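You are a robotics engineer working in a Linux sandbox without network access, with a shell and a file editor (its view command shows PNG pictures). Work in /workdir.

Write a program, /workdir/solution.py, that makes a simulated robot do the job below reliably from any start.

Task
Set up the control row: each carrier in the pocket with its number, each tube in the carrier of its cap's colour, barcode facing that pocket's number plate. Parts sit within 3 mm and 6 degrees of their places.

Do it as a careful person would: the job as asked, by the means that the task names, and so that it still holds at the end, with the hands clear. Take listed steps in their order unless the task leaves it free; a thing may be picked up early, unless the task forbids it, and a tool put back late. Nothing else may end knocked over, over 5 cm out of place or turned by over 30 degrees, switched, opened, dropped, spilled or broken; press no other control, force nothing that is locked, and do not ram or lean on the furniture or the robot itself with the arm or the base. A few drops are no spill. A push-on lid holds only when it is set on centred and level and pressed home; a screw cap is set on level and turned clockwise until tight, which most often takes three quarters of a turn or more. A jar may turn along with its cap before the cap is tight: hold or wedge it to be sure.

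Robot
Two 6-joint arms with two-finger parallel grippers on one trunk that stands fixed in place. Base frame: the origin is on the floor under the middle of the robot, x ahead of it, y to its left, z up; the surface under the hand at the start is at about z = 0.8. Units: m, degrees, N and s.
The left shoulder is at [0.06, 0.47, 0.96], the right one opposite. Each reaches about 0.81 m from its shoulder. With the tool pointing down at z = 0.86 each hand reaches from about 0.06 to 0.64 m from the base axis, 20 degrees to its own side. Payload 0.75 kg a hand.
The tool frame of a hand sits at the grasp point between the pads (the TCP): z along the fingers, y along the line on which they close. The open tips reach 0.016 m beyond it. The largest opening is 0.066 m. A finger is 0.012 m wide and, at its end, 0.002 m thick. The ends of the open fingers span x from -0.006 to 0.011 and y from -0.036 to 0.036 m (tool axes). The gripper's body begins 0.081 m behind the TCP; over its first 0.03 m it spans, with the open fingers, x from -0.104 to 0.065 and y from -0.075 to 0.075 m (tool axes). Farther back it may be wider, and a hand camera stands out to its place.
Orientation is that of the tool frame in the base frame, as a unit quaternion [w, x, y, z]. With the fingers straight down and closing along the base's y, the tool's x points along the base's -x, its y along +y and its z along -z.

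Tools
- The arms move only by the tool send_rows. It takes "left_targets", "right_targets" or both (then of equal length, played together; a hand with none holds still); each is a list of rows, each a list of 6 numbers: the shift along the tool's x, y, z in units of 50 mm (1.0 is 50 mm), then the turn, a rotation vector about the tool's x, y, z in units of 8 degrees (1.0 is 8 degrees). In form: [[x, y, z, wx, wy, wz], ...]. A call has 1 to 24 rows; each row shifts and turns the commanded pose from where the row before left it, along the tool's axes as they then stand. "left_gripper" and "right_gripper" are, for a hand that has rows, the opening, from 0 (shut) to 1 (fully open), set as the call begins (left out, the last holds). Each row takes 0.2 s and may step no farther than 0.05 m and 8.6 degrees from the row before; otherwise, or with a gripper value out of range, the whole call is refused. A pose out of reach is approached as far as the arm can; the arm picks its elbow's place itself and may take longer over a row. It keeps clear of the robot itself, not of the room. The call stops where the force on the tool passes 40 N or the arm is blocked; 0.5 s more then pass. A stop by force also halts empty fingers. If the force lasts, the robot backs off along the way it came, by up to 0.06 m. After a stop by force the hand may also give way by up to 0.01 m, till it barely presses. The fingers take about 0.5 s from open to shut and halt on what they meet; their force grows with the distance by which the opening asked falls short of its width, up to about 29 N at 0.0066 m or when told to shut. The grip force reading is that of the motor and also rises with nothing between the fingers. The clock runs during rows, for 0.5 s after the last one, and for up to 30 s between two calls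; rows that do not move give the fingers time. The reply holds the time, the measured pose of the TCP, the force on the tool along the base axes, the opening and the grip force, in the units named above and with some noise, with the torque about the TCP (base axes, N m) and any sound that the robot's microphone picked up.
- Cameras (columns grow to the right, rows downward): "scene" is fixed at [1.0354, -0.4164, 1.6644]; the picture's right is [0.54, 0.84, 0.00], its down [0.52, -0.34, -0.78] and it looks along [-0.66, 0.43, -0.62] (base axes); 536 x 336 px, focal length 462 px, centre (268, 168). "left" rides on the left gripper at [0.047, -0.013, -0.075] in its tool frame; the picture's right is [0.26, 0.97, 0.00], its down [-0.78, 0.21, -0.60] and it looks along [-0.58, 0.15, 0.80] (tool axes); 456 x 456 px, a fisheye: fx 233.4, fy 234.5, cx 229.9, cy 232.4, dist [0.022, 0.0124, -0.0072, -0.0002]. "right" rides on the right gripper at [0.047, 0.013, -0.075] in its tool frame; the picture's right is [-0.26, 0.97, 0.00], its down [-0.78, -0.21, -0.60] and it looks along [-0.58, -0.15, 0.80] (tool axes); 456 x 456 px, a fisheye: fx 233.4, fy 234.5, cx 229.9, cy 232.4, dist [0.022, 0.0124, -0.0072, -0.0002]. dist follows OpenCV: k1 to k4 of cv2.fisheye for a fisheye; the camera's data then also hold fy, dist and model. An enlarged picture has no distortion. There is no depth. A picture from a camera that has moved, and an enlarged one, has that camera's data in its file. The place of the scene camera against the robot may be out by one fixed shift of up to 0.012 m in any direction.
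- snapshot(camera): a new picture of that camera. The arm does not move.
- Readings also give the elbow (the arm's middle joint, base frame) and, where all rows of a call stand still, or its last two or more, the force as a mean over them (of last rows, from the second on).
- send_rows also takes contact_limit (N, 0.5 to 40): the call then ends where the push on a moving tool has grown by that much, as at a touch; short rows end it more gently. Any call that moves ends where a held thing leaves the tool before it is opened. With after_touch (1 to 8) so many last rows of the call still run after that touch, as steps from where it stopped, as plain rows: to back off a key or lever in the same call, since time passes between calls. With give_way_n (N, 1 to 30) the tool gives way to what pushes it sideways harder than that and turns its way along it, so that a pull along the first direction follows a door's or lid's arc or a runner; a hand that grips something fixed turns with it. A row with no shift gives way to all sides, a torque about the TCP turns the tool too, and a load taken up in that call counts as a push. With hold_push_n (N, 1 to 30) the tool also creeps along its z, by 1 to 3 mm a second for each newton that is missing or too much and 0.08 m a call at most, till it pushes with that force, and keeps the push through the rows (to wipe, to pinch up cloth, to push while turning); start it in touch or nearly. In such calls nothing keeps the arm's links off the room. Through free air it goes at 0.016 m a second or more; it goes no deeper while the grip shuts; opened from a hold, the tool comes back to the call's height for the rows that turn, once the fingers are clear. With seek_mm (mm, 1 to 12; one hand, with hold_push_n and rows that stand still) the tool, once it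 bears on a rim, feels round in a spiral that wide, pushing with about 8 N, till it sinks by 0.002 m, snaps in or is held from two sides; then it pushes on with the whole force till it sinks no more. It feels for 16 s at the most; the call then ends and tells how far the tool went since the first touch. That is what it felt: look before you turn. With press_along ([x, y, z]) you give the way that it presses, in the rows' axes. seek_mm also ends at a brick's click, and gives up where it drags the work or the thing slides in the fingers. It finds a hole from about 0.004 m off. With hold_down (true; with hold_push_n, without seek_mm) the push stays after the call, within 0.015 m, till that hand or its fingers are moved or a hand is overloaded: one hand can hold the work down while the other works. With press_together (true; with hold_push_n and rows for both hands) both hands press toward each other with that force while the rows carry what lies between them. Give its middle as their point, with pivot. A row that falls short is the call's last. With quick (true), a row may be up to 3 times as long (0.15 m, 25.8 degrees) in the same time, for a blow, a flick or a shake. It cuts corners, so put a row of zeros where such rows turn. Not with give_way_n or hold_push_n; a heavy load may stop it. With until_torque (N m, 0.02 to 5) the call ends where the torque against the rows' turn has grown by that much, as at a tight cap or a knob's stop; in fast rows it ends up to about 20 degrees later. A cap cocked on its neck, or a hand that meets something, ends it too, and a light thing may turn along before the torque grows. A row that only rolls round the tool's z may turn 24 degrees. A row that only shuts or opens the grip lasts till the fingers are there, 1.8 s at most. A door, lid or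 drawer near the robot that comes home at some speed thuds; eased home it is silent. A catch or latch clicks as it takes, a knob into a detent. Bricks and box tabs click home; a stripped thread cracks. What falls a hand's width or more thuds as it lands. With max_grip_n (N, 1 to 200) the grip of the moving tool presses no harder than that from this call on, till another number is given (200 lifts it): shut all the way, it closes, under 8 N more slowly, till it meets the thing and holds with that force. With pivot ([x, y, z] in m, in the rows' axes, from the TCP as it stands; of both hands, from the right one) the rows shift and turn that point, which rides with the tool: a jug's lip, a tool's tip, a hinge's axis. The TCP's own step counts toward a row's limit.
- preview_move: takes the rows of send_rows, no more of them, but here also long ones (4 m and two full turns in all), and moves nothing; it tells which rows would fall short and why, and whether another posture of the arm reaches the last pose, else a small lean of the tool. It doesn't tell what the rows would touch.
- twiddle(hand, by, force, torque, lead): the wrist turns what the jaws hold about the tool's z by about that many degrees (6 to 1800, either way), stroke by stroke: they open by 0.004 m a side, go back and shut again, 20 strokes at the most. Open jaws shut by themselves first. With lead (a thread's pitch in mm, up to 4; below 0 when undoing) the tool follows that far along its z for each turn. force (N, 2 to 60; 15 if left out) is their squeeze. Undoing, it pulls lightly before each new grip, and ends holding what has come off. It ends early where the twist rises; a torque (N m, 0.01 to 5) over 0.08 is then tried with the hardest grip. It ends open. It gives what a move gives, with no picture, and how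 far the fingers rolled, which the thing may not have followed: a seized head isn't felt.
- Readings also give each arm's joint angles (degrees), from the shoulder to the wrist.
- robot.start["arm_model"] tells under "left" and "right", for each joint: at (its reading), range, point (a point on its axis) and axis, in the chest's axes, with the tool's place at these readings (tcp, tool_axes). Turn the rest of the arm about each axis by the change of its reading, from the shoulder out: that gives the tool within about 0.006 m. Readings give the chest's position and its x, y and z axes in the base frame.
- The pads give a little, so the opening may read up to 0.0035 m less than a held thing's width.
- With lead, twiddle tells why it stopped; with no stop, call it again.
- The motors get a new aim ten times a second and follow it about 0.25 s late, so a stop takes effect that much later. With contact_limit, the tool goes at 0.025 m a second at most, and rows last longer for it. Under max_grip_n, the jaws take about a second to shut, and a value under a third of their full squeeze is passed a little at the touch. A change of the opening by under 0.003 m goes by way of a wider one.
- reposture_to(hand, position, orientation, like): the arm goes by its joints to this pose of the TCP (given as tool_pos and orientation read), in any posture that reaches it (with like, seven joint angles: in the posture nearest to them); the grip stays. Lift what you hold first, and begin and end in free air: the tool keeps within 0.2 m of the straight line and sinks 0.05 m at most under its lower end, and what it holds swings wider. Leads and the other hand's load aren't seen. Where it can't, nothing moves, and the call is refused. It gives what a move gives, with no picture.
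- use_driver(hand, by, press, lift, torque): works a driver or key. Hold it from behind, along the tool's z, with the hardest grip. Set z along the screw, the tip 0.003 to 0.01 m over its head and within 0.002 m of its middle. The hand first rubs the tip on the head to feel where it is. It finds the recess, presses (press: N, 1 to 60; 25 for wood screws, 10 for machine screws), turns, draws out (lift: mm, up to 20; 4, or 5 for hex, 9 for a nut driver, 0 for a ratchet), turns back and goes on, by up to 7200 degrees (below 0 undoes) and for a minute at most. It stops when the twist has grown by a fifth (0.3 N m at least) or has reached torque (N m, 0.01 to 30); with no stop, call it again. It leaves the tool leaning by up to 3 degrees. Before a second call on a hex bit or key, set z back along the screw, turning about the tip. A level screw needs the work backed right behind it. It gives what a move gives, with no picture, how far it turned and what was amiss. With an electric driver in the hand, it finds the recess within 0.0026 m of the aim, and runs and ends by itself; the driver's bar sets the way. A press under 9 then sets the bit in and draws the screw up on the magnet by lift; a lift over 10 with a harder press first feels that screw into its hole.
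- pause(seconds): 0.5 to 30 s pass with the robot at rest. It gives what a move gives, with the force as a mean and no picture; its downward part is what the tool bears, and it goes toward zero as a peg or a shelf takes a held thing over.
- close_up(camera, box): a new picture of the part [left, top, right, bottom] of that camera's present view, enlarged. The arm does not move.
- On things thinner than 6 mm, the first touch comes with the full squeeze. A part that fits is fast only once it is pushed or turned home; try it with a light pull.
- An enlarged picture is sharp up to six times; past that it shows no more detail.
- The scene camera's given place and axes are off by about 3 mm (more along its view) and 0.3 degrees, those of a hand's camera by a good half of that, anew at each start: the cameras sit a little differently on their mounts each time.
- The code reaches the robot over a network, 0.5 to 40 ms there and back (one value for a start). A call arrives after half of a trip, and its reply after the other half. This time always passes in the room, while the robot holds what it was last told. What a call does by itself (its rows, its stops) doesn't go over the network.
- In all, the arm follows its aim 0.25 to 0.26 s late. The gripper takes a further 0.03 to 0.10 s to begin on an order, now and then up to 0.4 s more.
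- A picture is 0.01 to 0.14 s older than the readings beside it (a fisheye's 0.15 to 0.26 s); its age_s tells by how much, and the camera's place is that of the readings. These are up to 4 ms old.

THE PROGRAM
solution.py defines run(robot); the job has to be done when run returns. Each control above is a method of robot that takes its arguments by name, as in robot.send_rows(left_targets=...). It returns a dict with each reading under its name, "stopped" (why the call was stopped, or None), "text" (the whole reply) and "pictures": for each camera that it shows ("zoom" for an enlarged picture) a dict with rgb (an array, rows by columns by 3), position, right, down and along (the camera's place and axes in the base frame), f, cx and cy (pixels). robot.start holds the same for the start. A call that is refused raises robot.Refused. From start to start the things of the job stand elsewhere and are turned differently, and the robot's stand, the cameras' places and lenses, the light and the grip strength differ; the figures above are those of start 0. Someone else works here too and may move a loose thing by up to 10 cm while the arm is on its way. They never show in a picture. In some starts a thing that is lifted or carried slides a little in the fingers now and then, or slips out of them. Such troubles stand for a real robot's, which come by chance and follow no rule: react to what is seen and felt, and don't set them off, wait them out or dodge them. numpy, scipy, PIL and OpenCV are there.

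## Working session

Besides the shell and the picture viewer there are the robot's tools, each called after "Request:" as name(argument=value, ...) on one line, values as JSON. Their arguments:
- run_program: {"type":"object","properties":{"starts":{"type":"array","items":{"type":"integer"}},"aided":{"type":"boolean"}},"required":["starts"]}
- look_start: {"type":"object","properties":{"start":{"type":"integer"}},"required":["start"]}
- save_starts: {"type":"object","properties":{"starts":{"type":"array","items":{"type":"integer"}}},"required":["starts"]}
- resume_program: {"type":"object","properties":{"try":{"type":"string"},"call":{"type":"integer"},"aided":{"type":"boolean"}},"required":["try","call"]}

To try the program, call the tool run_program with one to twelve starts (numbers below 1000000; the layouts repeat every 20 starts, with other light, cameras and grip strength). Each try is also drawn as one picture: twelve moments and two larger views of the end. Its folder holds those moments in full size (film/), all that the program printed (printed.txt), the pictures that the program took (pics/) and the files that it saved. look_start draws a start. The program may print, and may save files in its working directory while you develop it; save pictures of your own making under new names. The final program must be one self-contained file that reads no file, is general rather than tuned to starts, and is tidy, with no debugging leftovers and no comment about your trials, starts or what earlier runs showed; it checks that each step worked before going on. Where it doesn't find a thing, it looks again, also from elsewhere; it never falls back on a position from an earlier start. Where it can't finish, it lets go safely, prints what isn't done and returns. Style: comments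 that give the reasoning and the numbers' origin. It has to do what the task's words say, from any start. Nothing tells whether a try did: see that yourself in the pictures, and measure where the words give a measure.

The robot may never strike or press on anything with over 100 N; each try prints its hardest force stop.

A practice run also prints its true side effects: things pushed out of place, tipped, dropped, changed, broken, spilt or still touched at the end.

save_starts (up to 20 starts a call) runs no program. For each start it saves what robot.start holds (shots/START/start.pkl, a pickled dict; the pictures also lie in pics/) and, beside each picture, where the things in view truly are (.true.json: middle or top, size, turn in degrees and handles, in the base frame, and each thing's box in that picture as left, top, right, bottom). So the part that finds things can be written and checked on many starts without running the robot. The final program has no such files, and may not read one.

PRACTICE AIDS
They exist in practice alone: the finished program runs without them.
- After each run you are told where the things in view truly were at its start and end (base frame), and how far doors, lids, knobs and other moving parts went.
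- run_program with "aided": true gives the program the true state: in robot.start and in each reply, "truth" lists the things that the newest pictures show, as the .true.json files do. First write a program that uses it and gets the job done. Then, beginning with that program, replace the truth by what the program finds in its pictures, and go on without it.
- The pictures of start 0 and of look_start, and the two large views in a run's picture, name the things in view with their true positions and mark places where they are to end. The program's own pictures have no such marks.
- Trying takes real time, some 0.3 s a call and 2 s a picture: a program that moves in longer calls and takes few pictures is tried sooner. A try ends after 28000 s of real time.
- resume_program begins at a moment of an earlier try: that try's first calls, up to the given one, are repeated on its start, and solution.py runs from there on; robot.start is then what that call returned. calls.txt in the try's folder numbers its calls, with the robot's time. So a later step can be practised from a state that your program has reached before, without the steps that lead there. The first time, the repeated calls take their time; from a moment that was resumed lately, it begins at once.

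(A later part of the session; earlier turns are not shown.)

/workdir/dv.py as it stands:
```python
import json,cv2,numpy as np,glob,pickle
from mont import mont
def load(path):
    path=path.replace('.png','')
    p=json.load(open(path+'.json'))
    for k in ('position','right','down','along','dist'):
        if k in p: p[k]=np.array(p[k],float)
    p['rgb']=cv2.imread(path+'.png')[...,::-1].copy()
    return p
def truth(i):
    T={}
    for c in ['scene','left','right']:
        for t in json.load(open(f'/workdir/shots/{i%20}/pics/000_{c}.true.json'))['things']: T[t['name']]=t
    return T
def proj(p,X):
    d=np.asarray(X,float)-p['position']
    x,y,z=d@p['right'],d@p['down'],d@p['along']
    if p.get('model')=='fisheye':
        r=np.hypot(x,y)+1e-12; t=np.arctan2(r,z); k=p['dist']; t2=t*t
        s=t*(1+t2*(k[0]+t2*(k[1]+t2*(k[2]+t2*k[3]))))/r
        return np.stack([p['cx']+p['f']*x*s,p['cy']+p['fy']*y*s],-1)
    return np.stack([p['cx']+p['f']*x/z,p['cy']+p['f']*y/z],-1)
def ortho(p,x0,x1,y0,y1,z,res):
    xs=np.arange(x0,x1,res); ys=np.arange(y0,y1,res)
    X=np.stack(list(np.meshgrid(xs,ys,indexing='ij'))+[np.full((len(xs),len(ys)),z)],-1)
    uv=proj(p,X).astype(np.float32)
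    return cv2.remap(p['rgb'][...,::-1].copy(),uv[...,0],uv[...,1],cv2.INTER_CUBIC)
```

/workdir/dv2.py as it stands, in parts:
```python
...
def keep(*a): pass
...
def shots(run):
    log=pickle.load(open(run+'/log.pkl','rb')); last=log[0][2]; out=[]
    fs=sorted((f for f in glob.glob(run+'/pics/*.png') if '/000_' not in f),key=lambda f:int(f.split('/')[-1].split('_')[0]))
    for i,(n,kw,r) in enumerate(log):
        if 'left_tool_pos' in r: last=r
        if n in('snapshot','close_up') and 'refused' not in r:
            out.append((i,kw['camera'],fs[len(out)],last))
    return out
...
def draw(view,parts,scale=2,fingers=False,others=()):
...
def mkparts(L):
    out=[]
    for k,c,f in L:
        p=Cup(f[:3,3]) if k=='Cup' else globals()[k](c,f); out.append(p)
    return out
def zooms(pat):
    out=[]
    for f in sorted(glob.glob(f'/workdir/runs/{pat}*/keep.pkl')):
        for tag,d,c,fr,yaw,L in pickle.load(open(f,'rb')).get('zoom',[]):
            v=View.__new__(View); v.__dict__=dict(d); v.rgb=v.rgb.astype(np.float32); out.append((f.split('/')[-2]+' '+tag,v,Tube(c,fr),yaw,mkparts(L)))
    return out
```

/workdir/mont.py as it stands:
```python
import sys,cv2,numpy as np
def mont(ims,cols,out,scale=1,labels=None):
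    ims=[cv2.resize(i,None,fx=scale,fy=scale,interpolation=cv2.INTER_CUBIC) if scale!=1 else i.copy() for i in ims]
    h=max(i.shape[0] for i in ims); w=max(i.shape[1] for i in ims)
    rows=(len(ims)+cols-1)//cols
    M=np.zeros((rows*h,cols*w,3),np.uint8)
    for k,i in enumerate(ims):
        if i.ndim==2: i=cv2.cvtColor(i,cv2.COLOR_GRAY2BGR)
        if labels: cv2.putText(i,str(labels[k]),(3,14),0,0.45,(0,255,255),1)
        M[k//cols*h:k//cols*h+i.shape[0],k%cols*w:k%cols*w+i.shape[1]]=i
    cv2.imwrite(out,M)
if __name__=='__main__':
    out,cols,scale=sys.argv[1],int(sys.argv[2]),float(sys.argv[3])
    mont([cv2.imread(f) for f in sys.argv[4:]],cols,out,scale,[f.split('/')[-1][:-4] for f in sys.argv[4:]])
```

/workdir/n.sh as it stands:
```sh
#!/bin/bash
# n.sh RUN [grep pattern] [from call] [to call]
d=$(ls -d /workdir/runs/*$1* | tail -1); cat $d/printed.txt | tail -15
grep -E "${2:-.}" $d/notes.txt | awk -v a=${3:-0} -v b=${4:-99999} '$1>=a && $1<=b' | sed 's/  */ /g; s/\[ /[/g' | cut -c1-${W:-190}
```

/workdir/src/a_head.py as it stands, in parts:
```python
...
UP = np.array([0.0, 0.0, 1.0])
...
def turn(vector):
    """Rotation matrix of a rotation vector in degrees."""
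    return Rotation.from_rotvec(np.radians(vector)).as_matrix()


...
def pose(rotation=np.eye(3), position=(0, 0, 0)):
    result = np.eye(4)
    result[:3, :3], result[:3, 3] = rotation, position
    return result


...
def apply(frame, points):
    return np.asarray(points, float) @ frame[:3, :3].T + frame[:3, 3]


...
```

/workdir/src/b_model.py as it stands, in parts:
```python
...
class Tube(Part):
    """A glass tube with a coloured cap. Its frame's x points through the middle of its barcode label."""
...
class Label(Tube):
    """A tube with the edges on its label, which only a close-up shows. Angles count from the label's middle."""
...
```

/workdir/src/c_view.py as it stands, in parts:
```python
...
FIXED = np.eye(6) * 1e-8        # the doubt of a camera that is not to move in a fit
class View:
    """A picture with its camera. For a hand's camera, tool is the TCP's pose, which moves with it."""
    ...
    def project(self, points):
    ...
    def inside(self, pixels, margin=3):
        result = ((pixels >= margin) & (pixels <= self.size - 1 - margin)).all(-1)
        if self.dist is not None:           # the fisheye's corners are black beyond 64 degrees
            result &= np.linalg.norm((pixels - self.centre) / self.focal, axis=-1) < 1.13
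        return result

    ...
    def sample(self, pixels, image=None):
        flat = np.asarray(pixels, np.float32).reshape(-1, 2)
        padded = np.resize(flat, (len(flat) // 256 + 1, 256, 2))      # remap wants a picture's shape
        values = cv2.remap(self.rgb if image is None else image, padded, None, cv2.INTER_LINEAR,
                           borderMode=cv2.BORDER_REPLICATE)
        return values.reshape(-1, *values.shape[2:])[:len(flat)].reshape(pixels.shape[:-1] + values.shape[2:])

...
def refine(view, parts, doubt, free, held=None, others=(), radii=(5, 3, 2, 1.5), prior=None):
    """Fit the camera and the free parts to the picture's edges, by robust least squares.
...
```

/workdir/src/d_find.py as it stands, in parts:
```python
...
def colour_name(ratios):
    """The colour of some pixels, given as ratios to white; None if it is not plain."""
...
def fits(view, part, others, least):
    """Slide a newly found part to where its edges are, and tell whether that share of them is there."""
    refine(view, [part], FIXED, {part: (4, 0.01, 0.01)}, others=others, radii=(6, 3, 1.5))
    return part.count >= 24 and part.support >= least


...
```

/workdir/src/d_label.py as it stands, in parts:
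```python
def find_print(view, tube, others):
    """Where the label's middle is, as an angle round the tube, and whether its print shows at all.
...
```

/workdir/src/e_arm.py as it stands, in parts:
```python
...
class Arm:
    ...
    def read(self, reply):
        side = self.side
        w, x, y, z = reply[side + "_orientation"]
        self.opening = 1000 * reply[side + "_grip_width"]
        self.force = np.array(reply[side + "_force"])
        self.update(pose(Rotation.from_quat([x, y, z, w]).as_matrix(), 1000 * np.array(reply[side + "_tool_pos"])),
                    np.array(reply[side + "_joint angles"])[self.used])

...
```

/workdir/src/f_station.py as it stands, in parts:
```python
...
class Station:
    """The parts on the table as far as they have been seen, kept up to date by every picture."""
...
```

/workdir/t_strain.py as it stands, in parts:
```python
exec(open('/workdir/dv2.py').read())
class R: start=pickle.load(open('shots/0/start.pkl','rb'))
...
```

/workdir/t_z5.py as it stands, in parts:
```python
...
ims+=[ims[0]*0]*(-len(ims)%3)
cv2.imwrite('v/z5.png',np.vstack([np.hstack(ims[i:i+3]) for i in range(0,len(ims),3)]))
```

```bash
cd /workdir; n=$(grep TROUBLE runs/013_start2/notes.txt | head -1 | cut -d' ' -f1); echo $n; W=200 ./n.sh 013_start2 . $((n-12)) $((n+8)) | tail -42; ls runs/013_start2/film runs/013_start2/pics | head -30
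```

```text
57
    self.recover()
    ~~~~~~~~~~~~^^
  File "solution.py", line 1397, in recover
    arm.go(raised(arm.tool, max(120 - arm.tool[2, 3], 5)))
    ~~~~~~^^^^^^^^^^^^^^^^^^^^^^^^^^^^^^^^^^^^^^^^^^^^^^^^
  File "solution.py", line 922, in go
    raise Trouble(f"the {self.side} arm does not reach there")
<run_path>.Trouble: the left arm does not reach there

45 look left SOUND [0.48 0.28 -0.55 0.07 0.12 0.09] redP25:1.00 bluP103:0.92 greP97:0.93 redC80:0.88 greT22:1.00 greC84:0.85
45 truth red carrier at [-184.0 38.0 23.0] est-true [-0.91 0.01 -0.01] tilt 0 est 0.01 yaw 48.00 label -42.00 est -0.00
46 go left by [-2.3 2.0 -21.5 0.4 -0.1 -0.3] miss [-0.8 0.4 -2.5 0.6 -0.3 -0.3] dq [0.10 0.26 0.08 -0.15 -0.03 -0.26] lag [0.16 -0.19 0.07 0.00 -0.35 -0.20] F [0.8 -1.5 3.6]
47 look left SOUND [-0.02 0.41 0.07 -0.00 0.01 0.02] bluP102:0.87 greP96:0.89 redC81:0.86 greT27:1.00 greC85:0.92
47 truth red carrier at [-184.0 38.0 23.0] est-true [-0.83 0.04 -0.02] tilt 0 est 0.01 yaw 48.00 label -42.00 est -0.00
48 go left by [-0.7 1.4 -25.6 0.6 -0.4 -0.3] miss [-0.36 0.72 -0.85 0.22 -0.29 0.01] dq [-0.07 -0.03 0.24 0.19 -0.23 -0.31] lag [-0.02 -0.35 0.27 -0.13 -0.56 -0.38] F [-0.7 -0.1 4.5]
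49 look left SOUND [-0.04 0.43 -0.13 -0.05 -0.04 0.00] bluP99:0.82 greP94:0.82 redC82:0.85 greT37:0.81 greC47:0.91
49 truth red carrier at [-184.0 38.0 23.0] est-true [-1.24 0.44 -0.02] tilt 0 est 0.02 yaw 48.00 label -42.00 est 0.00
50 go left by [-0.8 1.6 -4.6 0.3 -0.3 0.0] miss [1.1 -2.6 0.5 -0.5 -0.7 0.2] dq [0.08 0.30 -0.62 0.01 0.18 0.20] lag [0.04 -0.03 -0.17 -0.22 0.05 -0.12] F [1.3 -0.2 3.0]
51 go left by [1.0 -2.6 0.5 -0.5 -0.7 0.2] miss [1.0 -0.4 2.5 0.0 -0.5 0.2] dq [-0.10 -0.32 -0.06 0.06 0.06 -0.07] lag [-0.06 -0.35 -0.23 0.24 -0.31 -0.18] F [-1.5 1.4 2.5]
52 go left by [1.0 -0.4 2.5 0.0 -0.5 0.2] miss [-0.12 0.01 -0.31 0.21 -0.09 0.29] dq [-0.00 0.02 0.01 0.03 0.05 0.20] lag [-0.07 -1.71 -0.22 -0.16 -0.26 0.18] F [2.9 -2.9 -6.3]
53 SHUT red carrier 31.20 [0.12 0.33 -1.29 0.39 -0.17 0.47]
54 go left by [0.0 0.0 14.0 0.0 0.0 0.0] miss [-0.5 -2.1 0.8 0.0 0.5 -0.6] dq [-0.04 -0.09 0.05 0.90 -0.44 -1.23] lag [-0.04 -1.80 -0.20 0.34 -0.45 -0.55] F [1.5 -3.8 -5.9]
55 look left SOUND [-0.25 0.31 -0.48 -0.01 -0.00 -0.02] bluP76:0.86 greP95:0.80 redC70:0.80 greC75:0.84
55 HOLD red carrier 31.20 [1.03 0.19 -0.12] [-0.00 0.00 1.00] 0.80
55 truth red carrier at [-184.0 39.0 37.0] est-true [-1.65 1.36 -0.52] tilt 0 est 0.25 yaw 49.00 label -41.00 est 0.66
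55 travel left [-185.1 39.4 57.0] [12.7 115.1 73.6] 38.33 107.84
56 go left by [0.0 0.0 50.8 0.0 0.0 0.0] miss [-0.88 0.59 0.03 0.30 0.27 -0.21] dq [0.03 0.04 -0.20 0.12 0.56 -0.27] lag [-0.05 -1.72 -0.80 0.35 0.33 -0.39] F [0.9 -1.1 -4.8]
57 TROUBLE the left arm was stopped: stopped in row 1 (left hand): the held thing left the tool; the commanded pose is now the measured one
59 go left by [0.0 0.0 11.0 0.0 0.0 0.0] miss [-0.8 -0.5 -5.4 1.2 1.1 0.1] dq [0.07 0.74 -0.05 0.16 -0.04 0.09] lag [-0.03 -1.00 -0.04 0.19 0.01 -0.03] F [3.7 -3.6 -3.4]
60 look left SOUND [-0.03 -0.45 -0.03 0.05 0.03 -0.06] redP73:1.00 bluP63:0.92 greP99:0.97 greC84:0.83 greC33:0.97
60 MISSING red carrier
60 travel left [-182.5 37.5 125.6] [-70.0 200.0 170.0] -63.13 77.03
61 go left by [112.5 162.5 44.4 5.0 6.9 32.8] miss [0.7 1.8 -3.9 1.0 0.7 0.1] dq [0.01 0.79 -0.45 -0.63 0.69 0.34] lag [-0.17 0.75 -1.15 -0.34 0.72 0.29] F [-7.1 3.8 -2.1]
62 look left SOUND [-0.56 -0.52 1.11 -0.01 0.03 -0.12] redP42:1.00 yelP31:1.00 greC78:0.87 bluC65:0.85 greC70:0.97
62 MISSING red carrier
62 travel left [-71.2 197.2 174.7] [-70.0 70.0 170.0] -124.55 48.22
63 go left by [1.2 -127.2 -4.7 1.1 0.5 -7.7] miss [1.0 2.5 -2.2 0.1 0.4 -0.0] dq [-0.46 0.17 0.25 0.29 -0.06 -0.44] lag [-0.30 0.52 -0.68 -0.14 0.32 -0.32] F [-8.7 8.3 -3.1]
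64 look left SOUND [-0.65 -0.65 0.22 0.04 0.05 -0.15] redP101:1.00 yelP67:0.97 greP65:0.97 redT32:1.00 greT31:1.00 yelC82:0.90 greC48:1.00 bluC85:0.93 greC72:0.93
64 MISSING red carrier
64 travel left [-71.5 66.3 172.2] [-213.1 365.4 260.0] -112.39 76.43
65 go left by [-141.5 299.1 87.8 2.1 10.1 24.9] miss [1.7 -0.4 -2.9 1.1 1.2 0.0] dq [0.66 1.31 -0.41 -0.89 0.35 0.84] lag [0.25 0.13 -0.42 -0.78 0.69 0.54] F [6.6 -0.5 2.1]
65 travel right [-211.3 -497.1 264.9] [-123.0 -135.7 170.0] -54.44 115.56
runs/013_start2/film:
00_0s.png
01_12s.png
02_31s.png
03_54s.png
04_72s.png
05_90s.png
06_111s.png
07_134s.png
08_158s.png
09_199s.png
10_238s.png
11_269s.png

runs/013_start2/pics:
000_left.json
000_left.png
000_right.json
000_right.png
000_scene.json
000_scene.png
003_scene.json
003_scene.png
004_zoom.json
004_zoom.png
005_scene.json
005_scene.png
006_zoom.json
006_zoom.png
008_right.json
```

View /workdir/runs/013_start2/film.png

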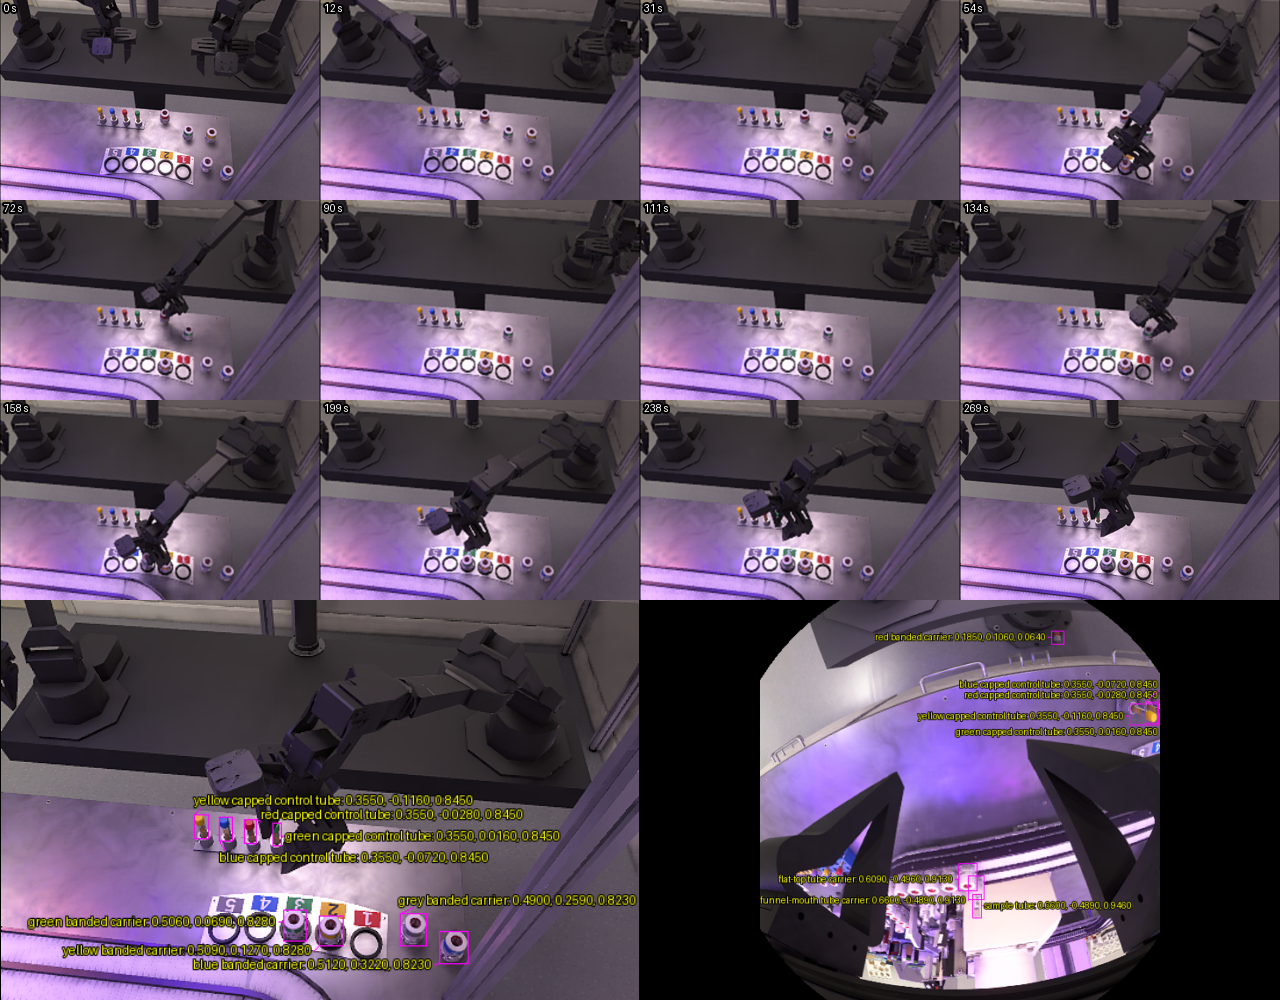

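```bash
cd /workdir
for s in 3 5 6; do echo == $s; grep -E "PLAN|PLACED|DOWN|TROUBLE|MISSING|forget" runs/013_start$s/notes.txt | sed 's/  */ /g; s/\[ /[/g' | cut -c1-130; done
```

```text
== 3
15 PLAN red carrier left red pocket [12.0 116.0 4.3] cost 0.09 tilt 8 -50 -40
42 DOWN 0.31
45 PLACED red carrier [-0.68 -0.52 0.04] 0.14 0.81 0.00
45 PLAN yellow carrier left yellow pocket [3.0 58.0 4.3] cost 0.15 tilt 16 -35 -60
67 DOWN 0.50
70 PLACED yellow carrier [0.30 -0.54 0.65] 0.55 0.85 0.00
70 PLAN green carrier left green pocket [0.0 0.0 4.3] cost 0.24 tilt 16 -40 -55
96 DOWN 0.26
99 PLACED green carrier [0.72 -0.99 0.31] 0.41 0.82 0.00
99 PLAN grey carrier right grey pocket [12.0 -116.0 4.3] cost 0.10 tilt 16 50 35
126 DOWN 0.65
129 PLACED grey carrier [0.69 0.09 0.14] 1.04 0.97 0.00
129 PLAN blue carrier right blue pocket [3.0 -58.0 4.3] cost 0.74 tilt 16 110 60
153 DOWN 0.48
156 PLACED blue carrier [0.38 0.41 0.38] 0.85 0.89 0.00
156 PLAN blue tube right blue carrier [3.4 -57.6 22.3] cost 0.98 tilt 30 10 10
160 PLAN green tube left green carrier [0.5 -0.9 22.4] cost 0.41 tilt 24 -30 -30
165 PLAN green tube left green carrier [0.5 -0.9 22.4] cost 0.56 tilt 24 -25 -35
195 DOWN 0.57
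199 PLACED green tube [0.15 -0.11 0.30] 0.17 1.00 0.23
199 PLAN red tube left red carrier [11.3 115.7 22.4] cost 0.46 tilt 30 -30 -30
205 PLAN blue tube left blue carrier [3.3 -57.0 22.3] cost 1.37 tilt 36 -85 -20
238 DOWN 0.96
242 PLACED blue tube [3.0 -0.0 -0.5] 3.28 1.00 0.77
242 PLAN red tube left red carrier [11.1 115.8 22.4] cost 3.09 tilt 36 -5 -55
274 DOWN 1.30
278 PLACED red tube [-0.09 0.27 1.00] 0.18 1.00 -0.58
278 PLAN yellow tube right yellow carrier [3.4 56.7 22.3] cost 3.36 tilt 42 25 25
283 PLAN yellow tube left yellow carrier [3.4 56.7 22.3] cost 1.56 tilt 42 -60 -25
319 DOWN 1.08
323 PLACED yellow tube [-1.64 1.14 1.16] 4.42 1.00 -0.10
== 5
15 MISSING yellow tube
17 MISSING yellow tube
19 MISSING yellow tube
22 MISSING yellow tube
24 MISSING yellow tube
27 MISSING yellow tube
29 MISSING yellow tube
32 PLAN grey carrier right grey pocket [12.0 -116.0 4.3] cost 0.25 tilt 16 55 35
58 DOWN 0.62
61 PLACED grey carrier [0.68 0.67 -0.02] 0.45 0.94 0.00
61 PLAN blue carrier right blue pocket [3.0 -58.0 4.3] cost 0.79 tilt 16 70 60
83 DOWN 0.59
86 PLACED blue carrier [0.43 0.48 0.18] 0.40 0.87 0.00
86 PLAN green carrier right green pocket [0.0 0.0 4.3] cost 1.39 tilt 24 90 65
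112 DOWN 1.13
115 PLACED green carrier [0.42 0.68 0.44] 0.58 0.87 0.00
115 PLAN red carrier left red pocket [12.0 116.0 4.3] cost 0.08 tilt 8 -50 -40
143 DOWN -0.10
146 PLACED red carrier [-0.09 -0.92 0.03] 0.55 0.80 0.00
146 PLAN yellow carrier left yellow pocket [3.0 58.0 4.3] cost 0.14 tilt 8 -40 -60
170 DOWN 0.62
173 PLACED yellow carrier [-1.15 -0.56 0.26] 0.57 0.83 0.00
173 PLAN green tube left green carrier [0.8 0.8 22.4] cost 0.39 tilt 24 -30 -30
178 PLAN green tube left green carrier [0.8 0.8 22.4] cost 0.59 tilt 24 -25 -35
207 DOWN 0.62
211 PLACED green tube [0.21 -0.39 -0.34] 0.13 1.00 0.60
211 PLAN red tube left red carrier [12.1 115.4 22.3] cost 0.43 tilt 30 -30 -30
216 PLAN blue tube right blue carrier [2.9 -57.3 22.4] cost 0.89 tilt 30 5 5
222 PLAN yellow tube right yellow carrier [2.2 57.1 22.3] cost 2.95 tilt 42 25 25
226 PLAN blue tube left blue carrier [2.9 -57.3 22.4] cost 1.10 tilt 36 -85 -20
260 DOWN 1.01
264 PLACED blue tube [-0.02 0.25 0.02] 0.12 1.00 0.92
264 PLAN yellow tube left yellow carrier [2.2 57.1 22.3] cost 1.52 tilt 42 -60 -25
304 DOWN 1.04
308 PLACED yellow tube [0.22 0.53 -0.24] 0.21 1.00 -1.77
308 PLAN red tube left red carrier [12.1 115.3 22.3] cost 3.00 tilt 36 -5 -55
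349 DOWN 1.53
353 PLACED red tube [0.37 0.27 0.66] 0.26 1.00 -1.29
== 6
15 PLAN red carrier left red pocket [12.0 116.0 4.3] cost 0.09 tilt 8 -55 -45
43 DOWN 0.42
46 PLACED red carrier [0.41 -0.32 -0.06] 0.67 0.81 0.00
46 PLAN yellow carrier left yellow pocket [3.0 58.0 4.3] cost 0.19 tilt 16 -65 -60
70 DOWN 0.21
73 PLACED yellow carrier [0.67 -0.99 0.21] 0.15 0.84 0.00
73 PLAN green carrier right green pocket [0.0 0.0 4.3] cost 0.74 tilt 16 110 55
98 DOWN 0.40
101 PLACED green carrier [0.83 0.41 0.04] 0.53 0.85 0.00
101 PLAN blue carrier right blue pocket [3.0 -58.0 4.3] cost 1.95 tilt 30 65 50
127 DOWN 0.57
130 PLACED blue carrier [0.61 0.41 0.33] 0.66 0.94 0.00
130 PLAN grey carrier left None [-165.0 40.0 0.0] cost 5.41 tilt 8 -45 -60
153 DOWN 0.51
156 PLACED grey carrier [-0.91 -0.54 -0.01] 1.10 0.93 0.00
156 PLAN grey carrier right grey pocket [12.0 -116.0 4.3] cost 0.28 tilt 16 60 40
183 DOWN 0.19
186 PLACED grey carrier [0.87 0.40 -0.27] 0.59 0.99 0.00
186 PLAN green tube right green carrier [0.8 0.4 22.3] cost 0.89 tilt 30 5 5
191 PLAN blue tube right blue carrier [3.8 -57.3 22.3] cost 0.73 tilt 24 5 5
195 PLAN yellow tube right yellow carrier [4.0 56.9 22.3] cost 1.00 tilt 36 20 20
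199 PLAN yellow tube right yellow carrier [4.0 56.9 22.3] cost 1.16 tilt 36 -5 30
228 DOWN 0.84
232 PLACED yellow tube [-1.25 -0.68 0.86] 2.01 1.00 -0.66
232 PLAN blue tube right blue carrier [3.9 -57.0 22.3] cost 2.23 tilt 24 -60 5
260 DOWN 28.77
267 DOWN 27.71
285 DOWN 1.15
289 PLACED blue tube [-0.62 0.04 0.39] 0.11 1.00 1.77
289 PLAN green tube right green carrier [0.9 0.9 22.2] cost 0.92 tilt 24 55 45
323 DOWN 0.82
327 PLACED green tube [-0.32 -0.41 -0.62] 0.14 1.00 0.14
327 PLAN red tube left red carrier [12.5 115.2 22.4] cost 1.23 tilt 36 -40 -40
360 DOWN 1.88
364 PLACED red tube [-0.23 0.21 1.24] 0.17 1.00 -37.59
364 PLAN red tube left red carrier [11.6 114.9 22.4] cost 0.64 tilt 24 10 -30
395 DOWN 1.14
399 PLACED red tube [-1.38 0.86 -0.54] 0.28 1.00 0.69
```

```bash
cd /workdir; for s in 1 2 4; do echo == $s; grep -B3 -m1 "post is in" runs/013_start$s/notes.txt | sed 's/  */ /g; s/\[ /[/g' | cut -c1-160; done; for s in 5 6; do echo == $s; grep -E "HOLD" runs/013_start$s/notes.txt | sed 's/  */ /g; s/\[ /[/g' | cut -d' ' -f1,3- | awk '{k=$2$3; if(k!=p) printf "\n%s %s %s:",$1,$2,$3; p=k; printf " %s%s %s", $5,"",$7}' ; done
```

```text
== 1
75 truth red carrier at [13.0 116.0 28.0] est-true [-0.36 -0.31 -0.27] tilt 0 est 0.43 yaw 96.00 label 6.00 est 9.68
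75 PLAN blue carrier left blue pocket [3.0 -58.0 4.3] cost 1.82 tilt 30 -50 -50
76 travel left [13.7 114.0 79.3] [23.6 221.4 86.2] 749.06 832.75
76 TROUBLE the frame's post is in the way
== 2
118 truth green carrier at [1.0 -1.0 28.0] est-true [-0.35 0.18 -0.36] tilt 0 est 0.42 yaw 88.00 label -2.00 est -9.92
118 PLAN blue carrier left blue pocket [3.0 -58.0 4.3] cost 1.77 tilt 24 -55 -60
119 travel left [-1.4 -1.3 68.7] [5.2 253.8 86.3] 745.72 827.13
119 TROUBLE the frame's post is in the way
== 4
125 truth green carrier at [1.0 -1.0 28.0] est-true [-1.22 0.25 -0.14] tilt 0 est 0.50 yaw 13.00 label -77.00 est 15.38
125 PLAN yellow carrier left yellow pocket [3.0 58.0 4.3] cost 3.90 tilt 36 0 -15
126 travel left [-0.8 2.2 74.7] [33.1 233.9 85.9] 693.16 777.44
126 TROUBLE the frame's post is in the way
== 5

45 grey carrier: [1.11 -0.13] [1.19 -0.42] [1.20 -0.45] [1.18 -0.39]
73 blue carrier: [0.41 -1.28] [0.50 -1.50] [0.54 -1.59] [0.45 -1.64]
100 green carrier: [-0.25 -1.37] [-0.18 -1.37] [-0.15 -1.42] [-0.24 -1.49]
130 red carrier: [0.09 -1.67] [-0.14 -0.88] [-0.12 -0.92] [0.2 -3.9]
158 yellow carrier: [-0.63 -0.48] [-0.49 -0.77] [-0.49 -0.78] [-0.51 -0.85]
191 green tube: [0.33 -1.00] [0.16 -0.69] [0.20 -0.86] [0.16 -0.81]
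242 blue tube: [1.27 -1.05] [1.39 -1.06] [1.32 -0.82] [1.42 -1.20]
281 yellow tube: [1.80 -0.77] [3.3 -1.5] [3.3 -1.6] [3.2 -1.6]
329 red tube: [2.1 -2.6] [2.2 -2.7] [3.3 -1.0] [3.3 -1.3]== 6

31 red carrier: [-0.24 -0.64] [-0.28 -0.53] [-0.29 -0.48] [-0.32 -0.49]
58 yellow carrier: [-1.03 -0.28] [-0.88 -0.54] [-0.92 -0.47] [-1.01 -0.67]
87 green carrier: [0.12 -0.82] [0.20 -1.00] [0.20 -0.91] [0.18 -1.22]
115 blue carrier: [-0.16 -1.14] [-0.11 -1.01] [-0.12 -0.98] [-0.24 -0.93]
143 grey carrier: [0.16 -1.01] [0.20 -1.10] [0.22 -1.17] [0.20 -1.27] [-1.62 -1.99] [-1.64 -1.81] [-1.61 -1.90] [-1.79 -1.81]
212 yellow tube: [0.32 -0.27] [0.35 -0.25] [0.40 -0.33] [0.29 -0.36]
248 blue tube: [0.99 -1.00] [1.52 -1.73] [1.51 -1.65] [1.45 -1.65] [1.45 -1.66] [0.86 -1.22] [0.95 -1.37] [1.01 -1.56]
304 green tube: [0.74 -1.86] [0.56 -1.20] [0.54 -1.04] [0.41 -0.89]
343 red tube: [2.0 -3.4] [2.0 -3.1] [2.1 -3.6] [2.0 -3.7] [-0.42 -0.40] [-0.07 -1.12] [-0.04 -1.21] [0.00 -1.62]
```

```bash
cd /workdir; W=175 ./n.sh 013_start6 . 246 289 | grep -v " look " | cut -c1-175; python3 t_z4.py 013
```

```text
246 go right by [0.0 0.0 37.6 0.0 0.0 0.0] miss [-0.88 -0.62 0.02 -0.62 0.09 0.44] dq [0.21 0.12 -0.05 -0.25 0.42 -0.29] lag [0.05 -1.60 -0.83 -0.24 0.40 -0.13] F [0.4 1.2 -5.
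248 inspect blue tube 10.45 True 87 0.76 [0.23 -0.67 0.51 -1.51 0.40 -0.25] facing 4.35
248 HOLD blue tube 15.10 [0.99 0.10 -1.00] [0.01 -0.00 1.00] 1.00
248 truth blue tube at [-148.0 -140.0 83.0] est-true [0.11 -0.50 0.16] tilt 0 est 0.47 yaw -155.00 label 115.00 est 114.75
248 travel right [-147.6 -140.9 124.0] [4.4 -56.9 147.2] 2.51 145.17
249 go right by [0.0 0.0 21.2 0.0 0.0 0.0] miss [0.13 -0.30 -0.34 -0.07 -0.00 -0.05] dq [-0.03 0.04 0.03 -0.03 -0.00 0.04] lag [0.04 -1.62 -0.78 -0.14 0.19 0.05] F [0.0 1.3 -4
250 go right by [152.1 83.7 1.6 0.0 -0.5 65.2] miss [-1.56 0.86 0.27 -0.02 0.12 -0.01] dq [0.12 -0.01 -0.09 0.18 0.20 0.08] lag [-0.00 -0.37 -0.88 0.06 0.07 0.12] F [-8.8 -8.2
252 inspect blue tube -2.24 True 86 0.72 [3.1 0.0 0.8 -0.2 -2.9 0.4] facing 4.74
252 HOLD blue tube 15.10 [1.52 0.25 -1.73] [-0.07 0.00 1.00] 1.00
252 truth blue tube at [6.0 -57.0 106.0] est-true [0.79 -0.28 0.57] tilt 0 est 3.79 yaw -90.00 label -180.00 est -179.77
253 go right by [-0.3 0.2 -9.3 0.2 3.8 -0.2] miss [-0.74 0.00 -1.45 -0.83 0.82 -0.26] dq [0.03 -0.06 0.38 0.02 -0.29 0.13] lag [-0.03 -0.43 -0.46 -0.01 -0.20 0.21] F [-7.7 -8.
255 inspect blue tube -6.00 True 86 0.63 [1.01 0.74 0.69 0.39 -1.18 0.17] facing 5.11
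255 HOLD blue tube 15.10 [1.51 0.21 -1.65] [-0.04 -0.02 1.00] 1.00
255 truth blue tube at [3.0 -57.0 98.0] est-true [1.56 -0.00 0.70] tilt 3 est 2.36 yaw -90.00 label -180.00 est -179.44
256 go right by [0.6 0.8 -4.4 -1.0 2.1 -0.6] miss [0.86 0.51 -0.37 -0.69 1.18 -0.12] dq [0.02 -0.03 0.19 -0.11 -0.34 0.08] lag [-0.01 -0.43 -0.40 -0.14 -0.05 0.42] F [-3.7 -5.
257 go right by [2.5 1.5 -6.0 -0.7 1.2 -0.1] miss [0.5 -0.2 -2.6 -0.5 1.1 -0.2] dq [-0.03 0.18 0.18 0.02 -0.30 -0.09] lag [-0.03 -0.23 -0.22 -0.12 -0.50 0.09] F [-6.9 -7.8 2.6
257 down 28.96
258 go right by [2.0 0.5 -6.0 -0.5 1.1 -0.2] miss [-1.8 -0.8 -5.9 -0.7 1.4 -0.0] dq [0.06 0.54 0.10 0.09 0.05 -0.01] lag [0.03 0.13 -0.12 -0.39 -0.15 0.37] F [-4.0 -3.9 5.6]
258 down 28.86
260 inspect blue tube -6.06 True 86 0.57 [-0.46 0.59 0.68 0.24 0.02 -0.98] facing 3.54
260 HOLD blue tube 15.10 [1.45 0.27 -1.65] [-0.01 -0.00 1.00] 1.00
260 truth blue tube at [2.0 -57.0 91.0] est-true [1.99 0.42 0.06] tilt 5 est 0.84 yaw -91.00 label 179.00 est 179.12
260 DOWN 28.77
261 go right by [0.2 0.0 6.2 -0.2 0.8 0.9] miss [0.9 0.8 4.3 0.6 -0.1 0.6] dq [0.02 -0.56 0.24 -0.08 -0.35 -0.35] lag [0.04 -0.44 -0.60 -0.15 -0.23 -0.17] F [-8.4 -10.1 -1.6]
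263 inspect blue tube -5.93 True 86 0.58 [-1.01 1.23 0.72 0.70 0.41 0.49] facing 4.07
263 HOLD blue tube 15.10 [1.45 0.31 -1.66] [0.01 0.01 1.00] 1.00
263 truth blue tube at [1.0 -57.0 93.0] est-true [1.66 0.09 0.03] tilt 6 est 0.80 yaw -91.00 label 179.00 est 179.94
264 go right by [0.0 -0.4 -6.0 0.4 -0.7 0.1] miss [-2.7 -0.5 -3.4 0.2 0.2 -0.2] dq [-0.00 -0.05 0.66 0.34 -0.34 0.21] lag [0.05 -0.41 0.94 -0.18 -0.72 0.41] F [4.1 4.8 10.2]
264 down 28.16
265 go right by [-2.5 -0.8 -6.0 0.2 0.2 -0.2] miss [-5.1 -1.2 -5.4 -0.3 0.6 -0.1] dq [0.15 0.12 0.66 0.35 0.07 0.19] lag [0.20 -0.30 0.94 0.23 -0.31 0.39] F [6.0 6.2 11.1]
265 down 27.58
267 inspect blue tube -5.27 True 87 0.55 [-5.0 -0.3 -0.0 -0.2 4.5 -1.2] facing 2.57
267 HOLD blue tube 15.20 [0.86 0.16 -1.22] [0.07 -0.00 1.00] 1.00
267 truth blue tube at [4.0 -57.0 90.0] est-true [2.1 0.7 -0.1] tilt 9 est 3.81 yaw -92.00 label 178.00 est 179.03
267 DOWN 27.71
268 go right by [-6.0 -0.5 7.5 -0.2 -3.8 1.0] miss [1.8 1.0 5.8 0.6 -0.2 -0.3] dq [-0.25 -0.35 -0.50 0.41 0.28 -0.11] lag [0.0 -2.0 -0.2 -0.1 -0.1 0.1] F [9.4 11.3 -0.7]
270 inspect blue tube -6.88 True 87 0.70 [-1.75 0.28 0.12 0.17 1.25 0.75] facing 3.37
270 HOLD blue tube 15.20 [0.95 0.25 -1.37] [0.02 0.01 1.00] 1.00
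270 truth blue tube at [-2.0 -58.0 92.0] est-true [2.3 1.0 -0.5] tilt 5 est 1.42 yaw -91.00 label 179.00 est -178.87
271 go right by [1.15 -0.36 0.24 0.35 -1.37 -1.13] miss [-0.88 -0.67 -1.76 -0.24 -0.52 0.15] dq [-0.04 0.04 0.03 0.23 0.13 -0.40] lag [0.05 -1.88 -0.31 -0.08 -0.11 -0.25] F [9
272 go right by [-1.60 -0.33 -0.99 -0.24 -0.52 0.14] miss [1.45 0.28 0.18 0.06 -0.98 -0.02] dq [-0.04 -0.02 -0.05 -0.17 -0.16 0.04] lag [0.01 -1.90 -0.36 0.04 -0.01 -0.22] F [
273 go right by [0.08 0.19 -0.57 0.06 -0.98 -0.02] miss [1.31 0.12 -0.90 -0.00 -0.96 -0.27] dq [0.04 0.08 -0.08 -0.35 -0.05 0.30] lag [0.05 -1.82 -0.43 -0.63 -0.31 0.09] F [6.
274 go right by [-0.04 0.12 -0.89 -0.00 -0.96 -0.27] miss [-1.6 -0.5 -2.2 -0.2 -0.4 -0.2] dq [0.03 -0.01 0.09 0.22 0.21 0.02] lag [0.08 -1.84 -0.34 -0.24 -0.07 -0.02] F [7.2 6
275 go right by [-2.2 -0.2 -1.0 -0.2 -0.4 -0.2] miss [1.59 -0.83 -0.45 -0.27 -1.13 -0.10] dq [-0.00 0.01 0.09 -0.49 -0.15 0.29] lag [0.08 -1.83 -0.25 -0.44 -0.00 0.28] F [4.0 
276 go right by [0.01 -0.45 -0.98 -0.27 -1.13 -0.10] miss [0.8 2.1 -1.1 0.4 -0.8 0.0] dq [-0.07 0.02 -0.07 0.31 -0.38 -0.08] lag [0.01 -1.81 -0.32 -0.28 -0.39 -0.11] F [4.1 4.
277 go right by [-0.4 1.6 -6.0 0.4 -0.8 0.1] miss [-1.1 -0.0 -2.4 0.1 -0.6 0.0] dq [0.01 0.19 0.06 0.17 -0.02 0.01] lag [0.02 -0.29 -0.26 -0.11 -0.27 -0.06] F [-1.5 -1.4 2.7]
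277 down 27.69
278 go right by [-2.0 -0.2 -6.0 0.1 -0.6 0.0] miss [0.77 0.66 1.26 0.11 -0.77 -0.32] dq [-0.02 -0.06 -0.10 -0.05 -0.04 0.28] lag [-0.01 -0.35 -0.06 -0.49 -0.29 0.22] F [0.9 1.
278 down 20.43
279 go right by [-0.3 0.5 -6.0 0.1 -0.8 -0.3] miss [-0.35 1.08 0.19 -0.05 -0.33 -0.22] dq [-0.02 -0.17 0.27 0.15 -0.41 0.15] lag [-0.02 -0.52 0.31 -0.29 -0.66 0.09] F [1.9 1.3
279 down 14.24
280 go right by [-0.8 1.2 -6.0 -0.1 -0.3 -0.2] miss [-0.60 1.30 -1.21 -0.04 -0.22 -0.31] dq [-0.00 0.41 -0.56 0.33 0.41 0.22] lag [-0.03 -0.08 -0.25 0.04 0.16 0.16] F [1.2 1.7
280 down 9.45
281 go right by [-0.9 1.3 -6.0 -0.0 -0.2 -0.3] miss [-1.4 -0.8 -2.5 -0.4 -0.4 -0.2] dq [0.08 0.16 0.16 -0.06 0.06 0.17] lag [0.05 -0.32 -0.09 -0.09 -0.19 0.10] F [-0.50 -0.50 
281 down 5.99
282 go right by [-1.9 -0.2 -6.0 -0.4 -0.4 -0.2] miss [-1.9 0.8 -2.2 -0.3 -0.7 0.1] dq [0.23 0.25 -0.06 -0.06 0.12 0.00] lag [0.28 -0.23 -0.14 -0.09 -0.06 0.11] F [0.1 -1.8 2.4
282 down 2.22
283 go right by [-2.9 1.2 -6.0 -0.3 -0.7 0.1] miss [-2.4 0.7 -5.1 0.5 -0.1 -0.4] dq [0.11 0.46 0.08 0.25 -0.11 0.58] lag [0.27 -0.02 -0.06 -0.18 -0.17 0.51] F [-2.6 -4.4 4.5]
283 down 1.34
285 inspect blue tube -4.18 True 87 0.68 [0.11 0.04 0.14 0.01 -0.20 -0.09] facing 3.28
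285 HOLD blue tube 15.20 [1.01 0.29 -1.56] [-0.00 0.01 1.00] 1.00
285 truth blue tube at [3.0 -58.0 63.0] est-true [1.97 0.46 0.37] tilt 4 est 0.48 yaw -91.00 label 179.00 est -179.62
285 DOWN 1.15
287 go right by [0.0 0.0 31.0 0.0 0.0 0.0] miss [-0.35 0.02 1.30 0.01 -0.03 -0.20] dq [0.06 -0.07 -0.14 -0.05 0.28 0.19] lag [0.00 -1.91 -1.05 -0.08 0.36 -0.08] F [1.3 2.3 -5.
289 inspect blue tube -2.85 True 100 0.85 [0.7 -0.1 0.3 -0.2 -1.2 -2.2] facing 2.80
289 PLACED blue tube [-0.62 0.04 0.39] 0.11 1.00 1.77
289 truth blue tube at [1.0 -58.0 63.0] est-true [-0.14 0.33 -0.39] tilt 0 est 0.11 yaw -91.00 label 179.00 est 178.23
289 PLAN green tube right green carrier [0.9 0.9 22.2] cost 0.92 tilt 24 55 45
n 93 read 93 coarse sd 2.54 fine mean/sd/max 0.12 0.7 2.07 sup 0.93 0.78 0.4
rel    2 el 49 ok 1 coarse  -0.3 fine   2.1  sup 1.0 | 87 0.6 lean 0.4 #72
rel    3 el 52 ok 1 coarse  -3.3 fine   2.0  sup 1.0 | 86 0.6 lean 1.0 #69
```

```bash
cd /workdir; cat > t_z7.py <<'E'
exec(open('/workdir/dv2.py').read())
Z=zooms(sys.argv[1]); ims=[]
for tag,v,t,yaw,others in Z:
    if tag.split()[1] not in sys.argv[2:]: continue
    L=Label(t.colour,t.frame)
    refine(v,[t],FIXED,{t:(1.5,2,3)},others=others,radii=(16,8,4,2))
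    a,ok=find_print(v,t,others)
    L=Label(t.colour,t.frame@pose(turn(UP*a)))
    refine(v,[L],FIXED,{L:(1.5,2,3,6)},others=others,radii=(5,3,2,1.5))
    v.rgb=v.rgb*1.3
    im=draw(v,[L],1.3,others=others,fingers=True); cv2.putText(im,f'{tag} cap {t.lean:.1f} lab {L.lean:.1f}',(3,16),0,.6,(255,255,0)); ims.append(im)
ims+=[ims[0]*0]*(-len(ims)%3)
cv2.imwrite('v/z5.png',np.vstack([np.hstack(ims[i:i+3]) for i in range(0,len(ims),3)]))
E
python3 t_z7.py 013_start6 212 248 252 255 289 343
```

```text
(no output)
```

View /workdir/v/z5.png

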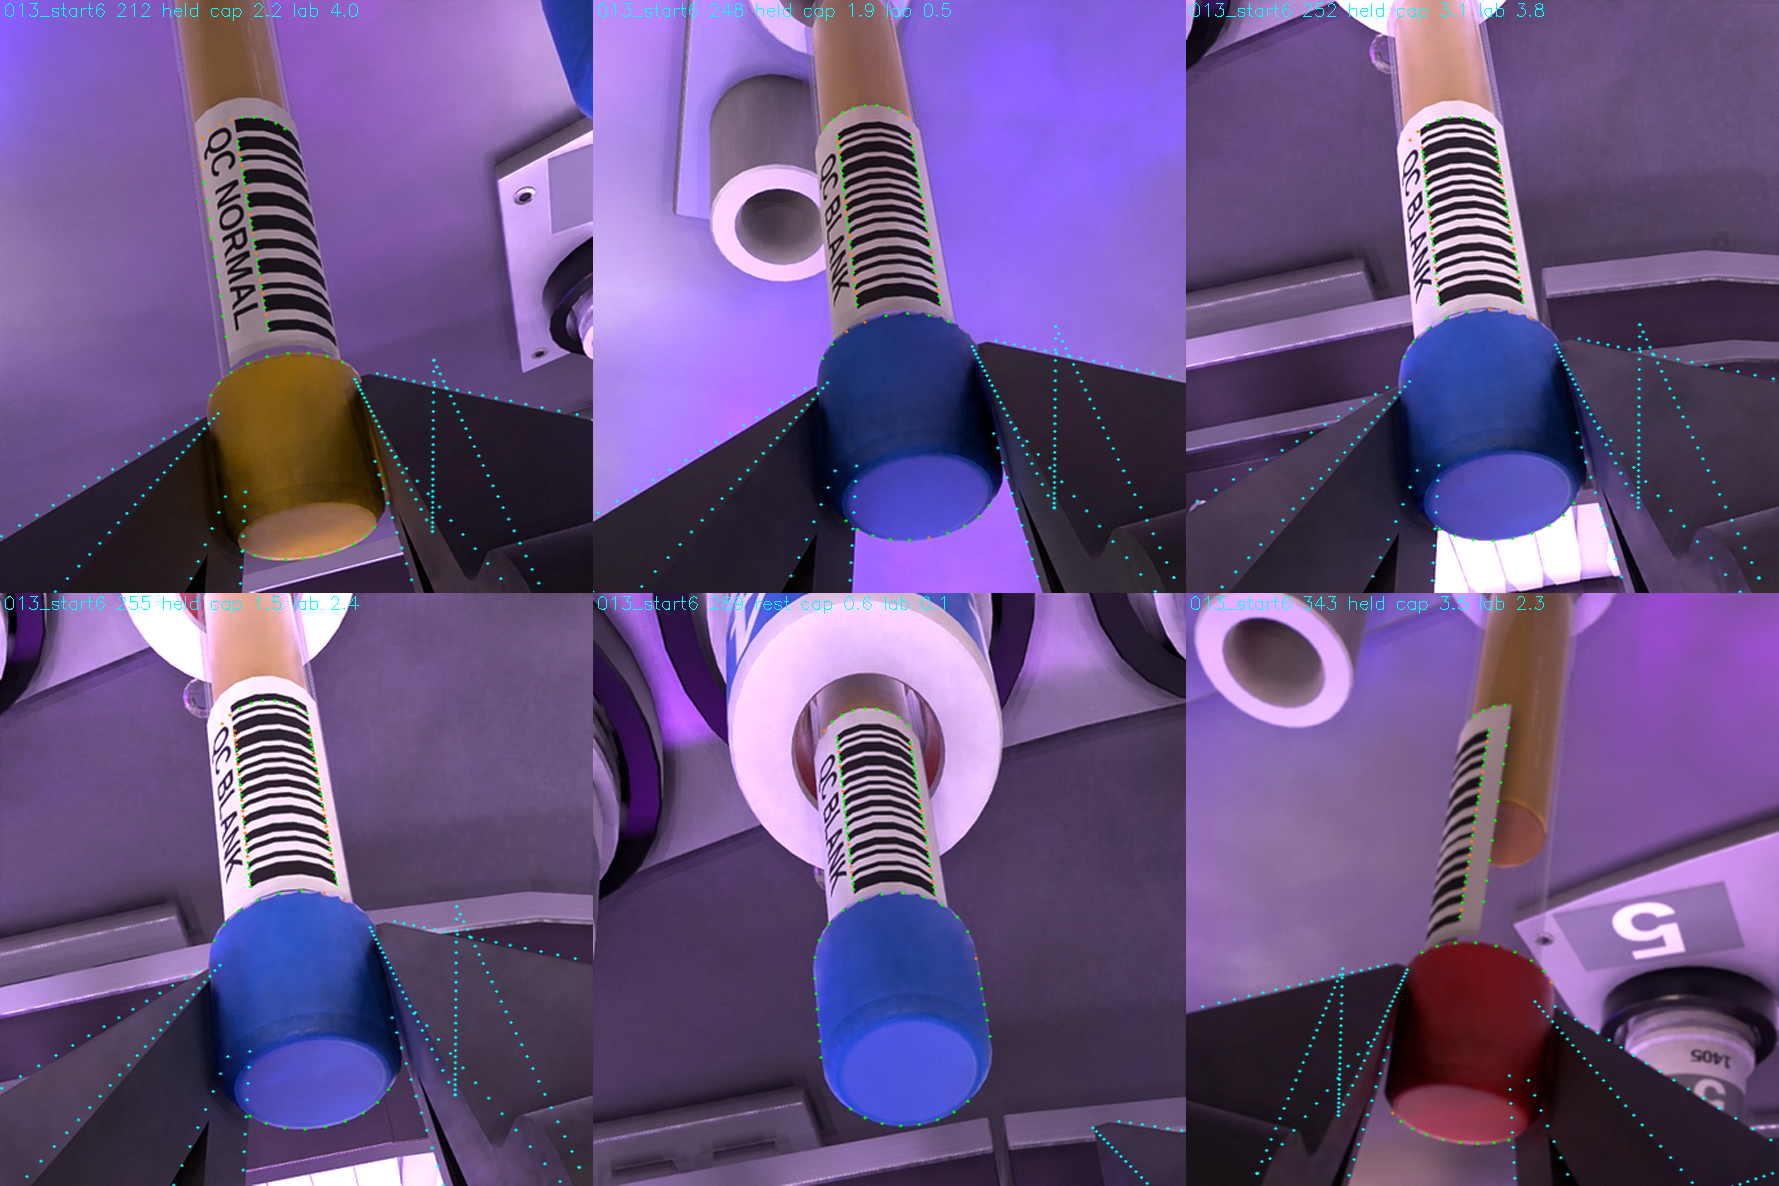

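```bash
cd /workdir; cat >> dv2.py <<'E'
def looks(run):
    """(call, View, parts) of every Station.look of a run"""
    run=glob.glob(f'/workdir/runs/{run}')[0]; S={i:(h,f,r) for i,h,f,r in shots(run)}; out=[]
    for i,fr,tool,op,L in pickle.load(open(run+'/keep.pkl','rb'))['look']:
        v=View(load(S[i][1]),tool,op); v.frame=fr; out.append((i,v,mkparts(L)))
    return out
E
grep -E " add " runs/013_start5/notes.txt | head -20 | sed 's/  */ /g'; python3 - <<'E'
exec(open('/workdir/dv2.py').read())
ims=[]
for i,v,P in looks('013_start5')[:13]:
    t=Tube(None,pose(position=(-150,-186,5)))
    cap=apply(t.frame,list(itertools.product((-3,0,3),(-3,0,3),(76,78)))); px=v.project(cap)
    if not v.inside(px).all(): continue
    rgb=v.sample(px); c=colour_name(rgb+8); t.colour='yellow'; ok=fits(v,t,P,.7)
    print(i,rgb.mean(0),c,ok,t.count,t.support,t.foot)
E
```

```text
4 add grey carrier [-107.0 36.6 -0.0] 1.00
4 add red carrier [-109.5 110.8 -0.0] 1.00
4 add unread carrier [ -87.7 -170.9 -0.0] 1.00
4 add blue tube [-151.1 -142.1 5.0] 1.00
4 add red tube [-151.0 -97.8 5.0] 1.00
4 add green tube [-151.0 -53.8 5.0] 0.93
6 add yellow carrier [-91.5 243.4 -0.0] 1.00
6 add blue carrier [-176.6 82.7 -0.0] 1.00
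8 add unread carrier [ -87.1 -170.4 -0.0] 1.00
10 add green carrier [ -87.2 -170.3 -0.0] 1.00
32 add yellow tube [-149.8 -187.2 5.0] 1.00
15 [36.5  28.42 42.15] None False 0 0 [-150. -186.    5.]
24 [254.72 205.64 120.19] yellow False 10 1.0 [-150.18 -185.95    5.  ]
27 [90.21 77.41 83.66] grey False 0 0 [-150. -186.    5.]
29 [34.53 24.86 34.7 ] None False 0 0 [-150. -186.    5.]
32 [253.   193.28 104.32] yellow True 31 1.0 [-149.82 -187.22    5.  ]
```

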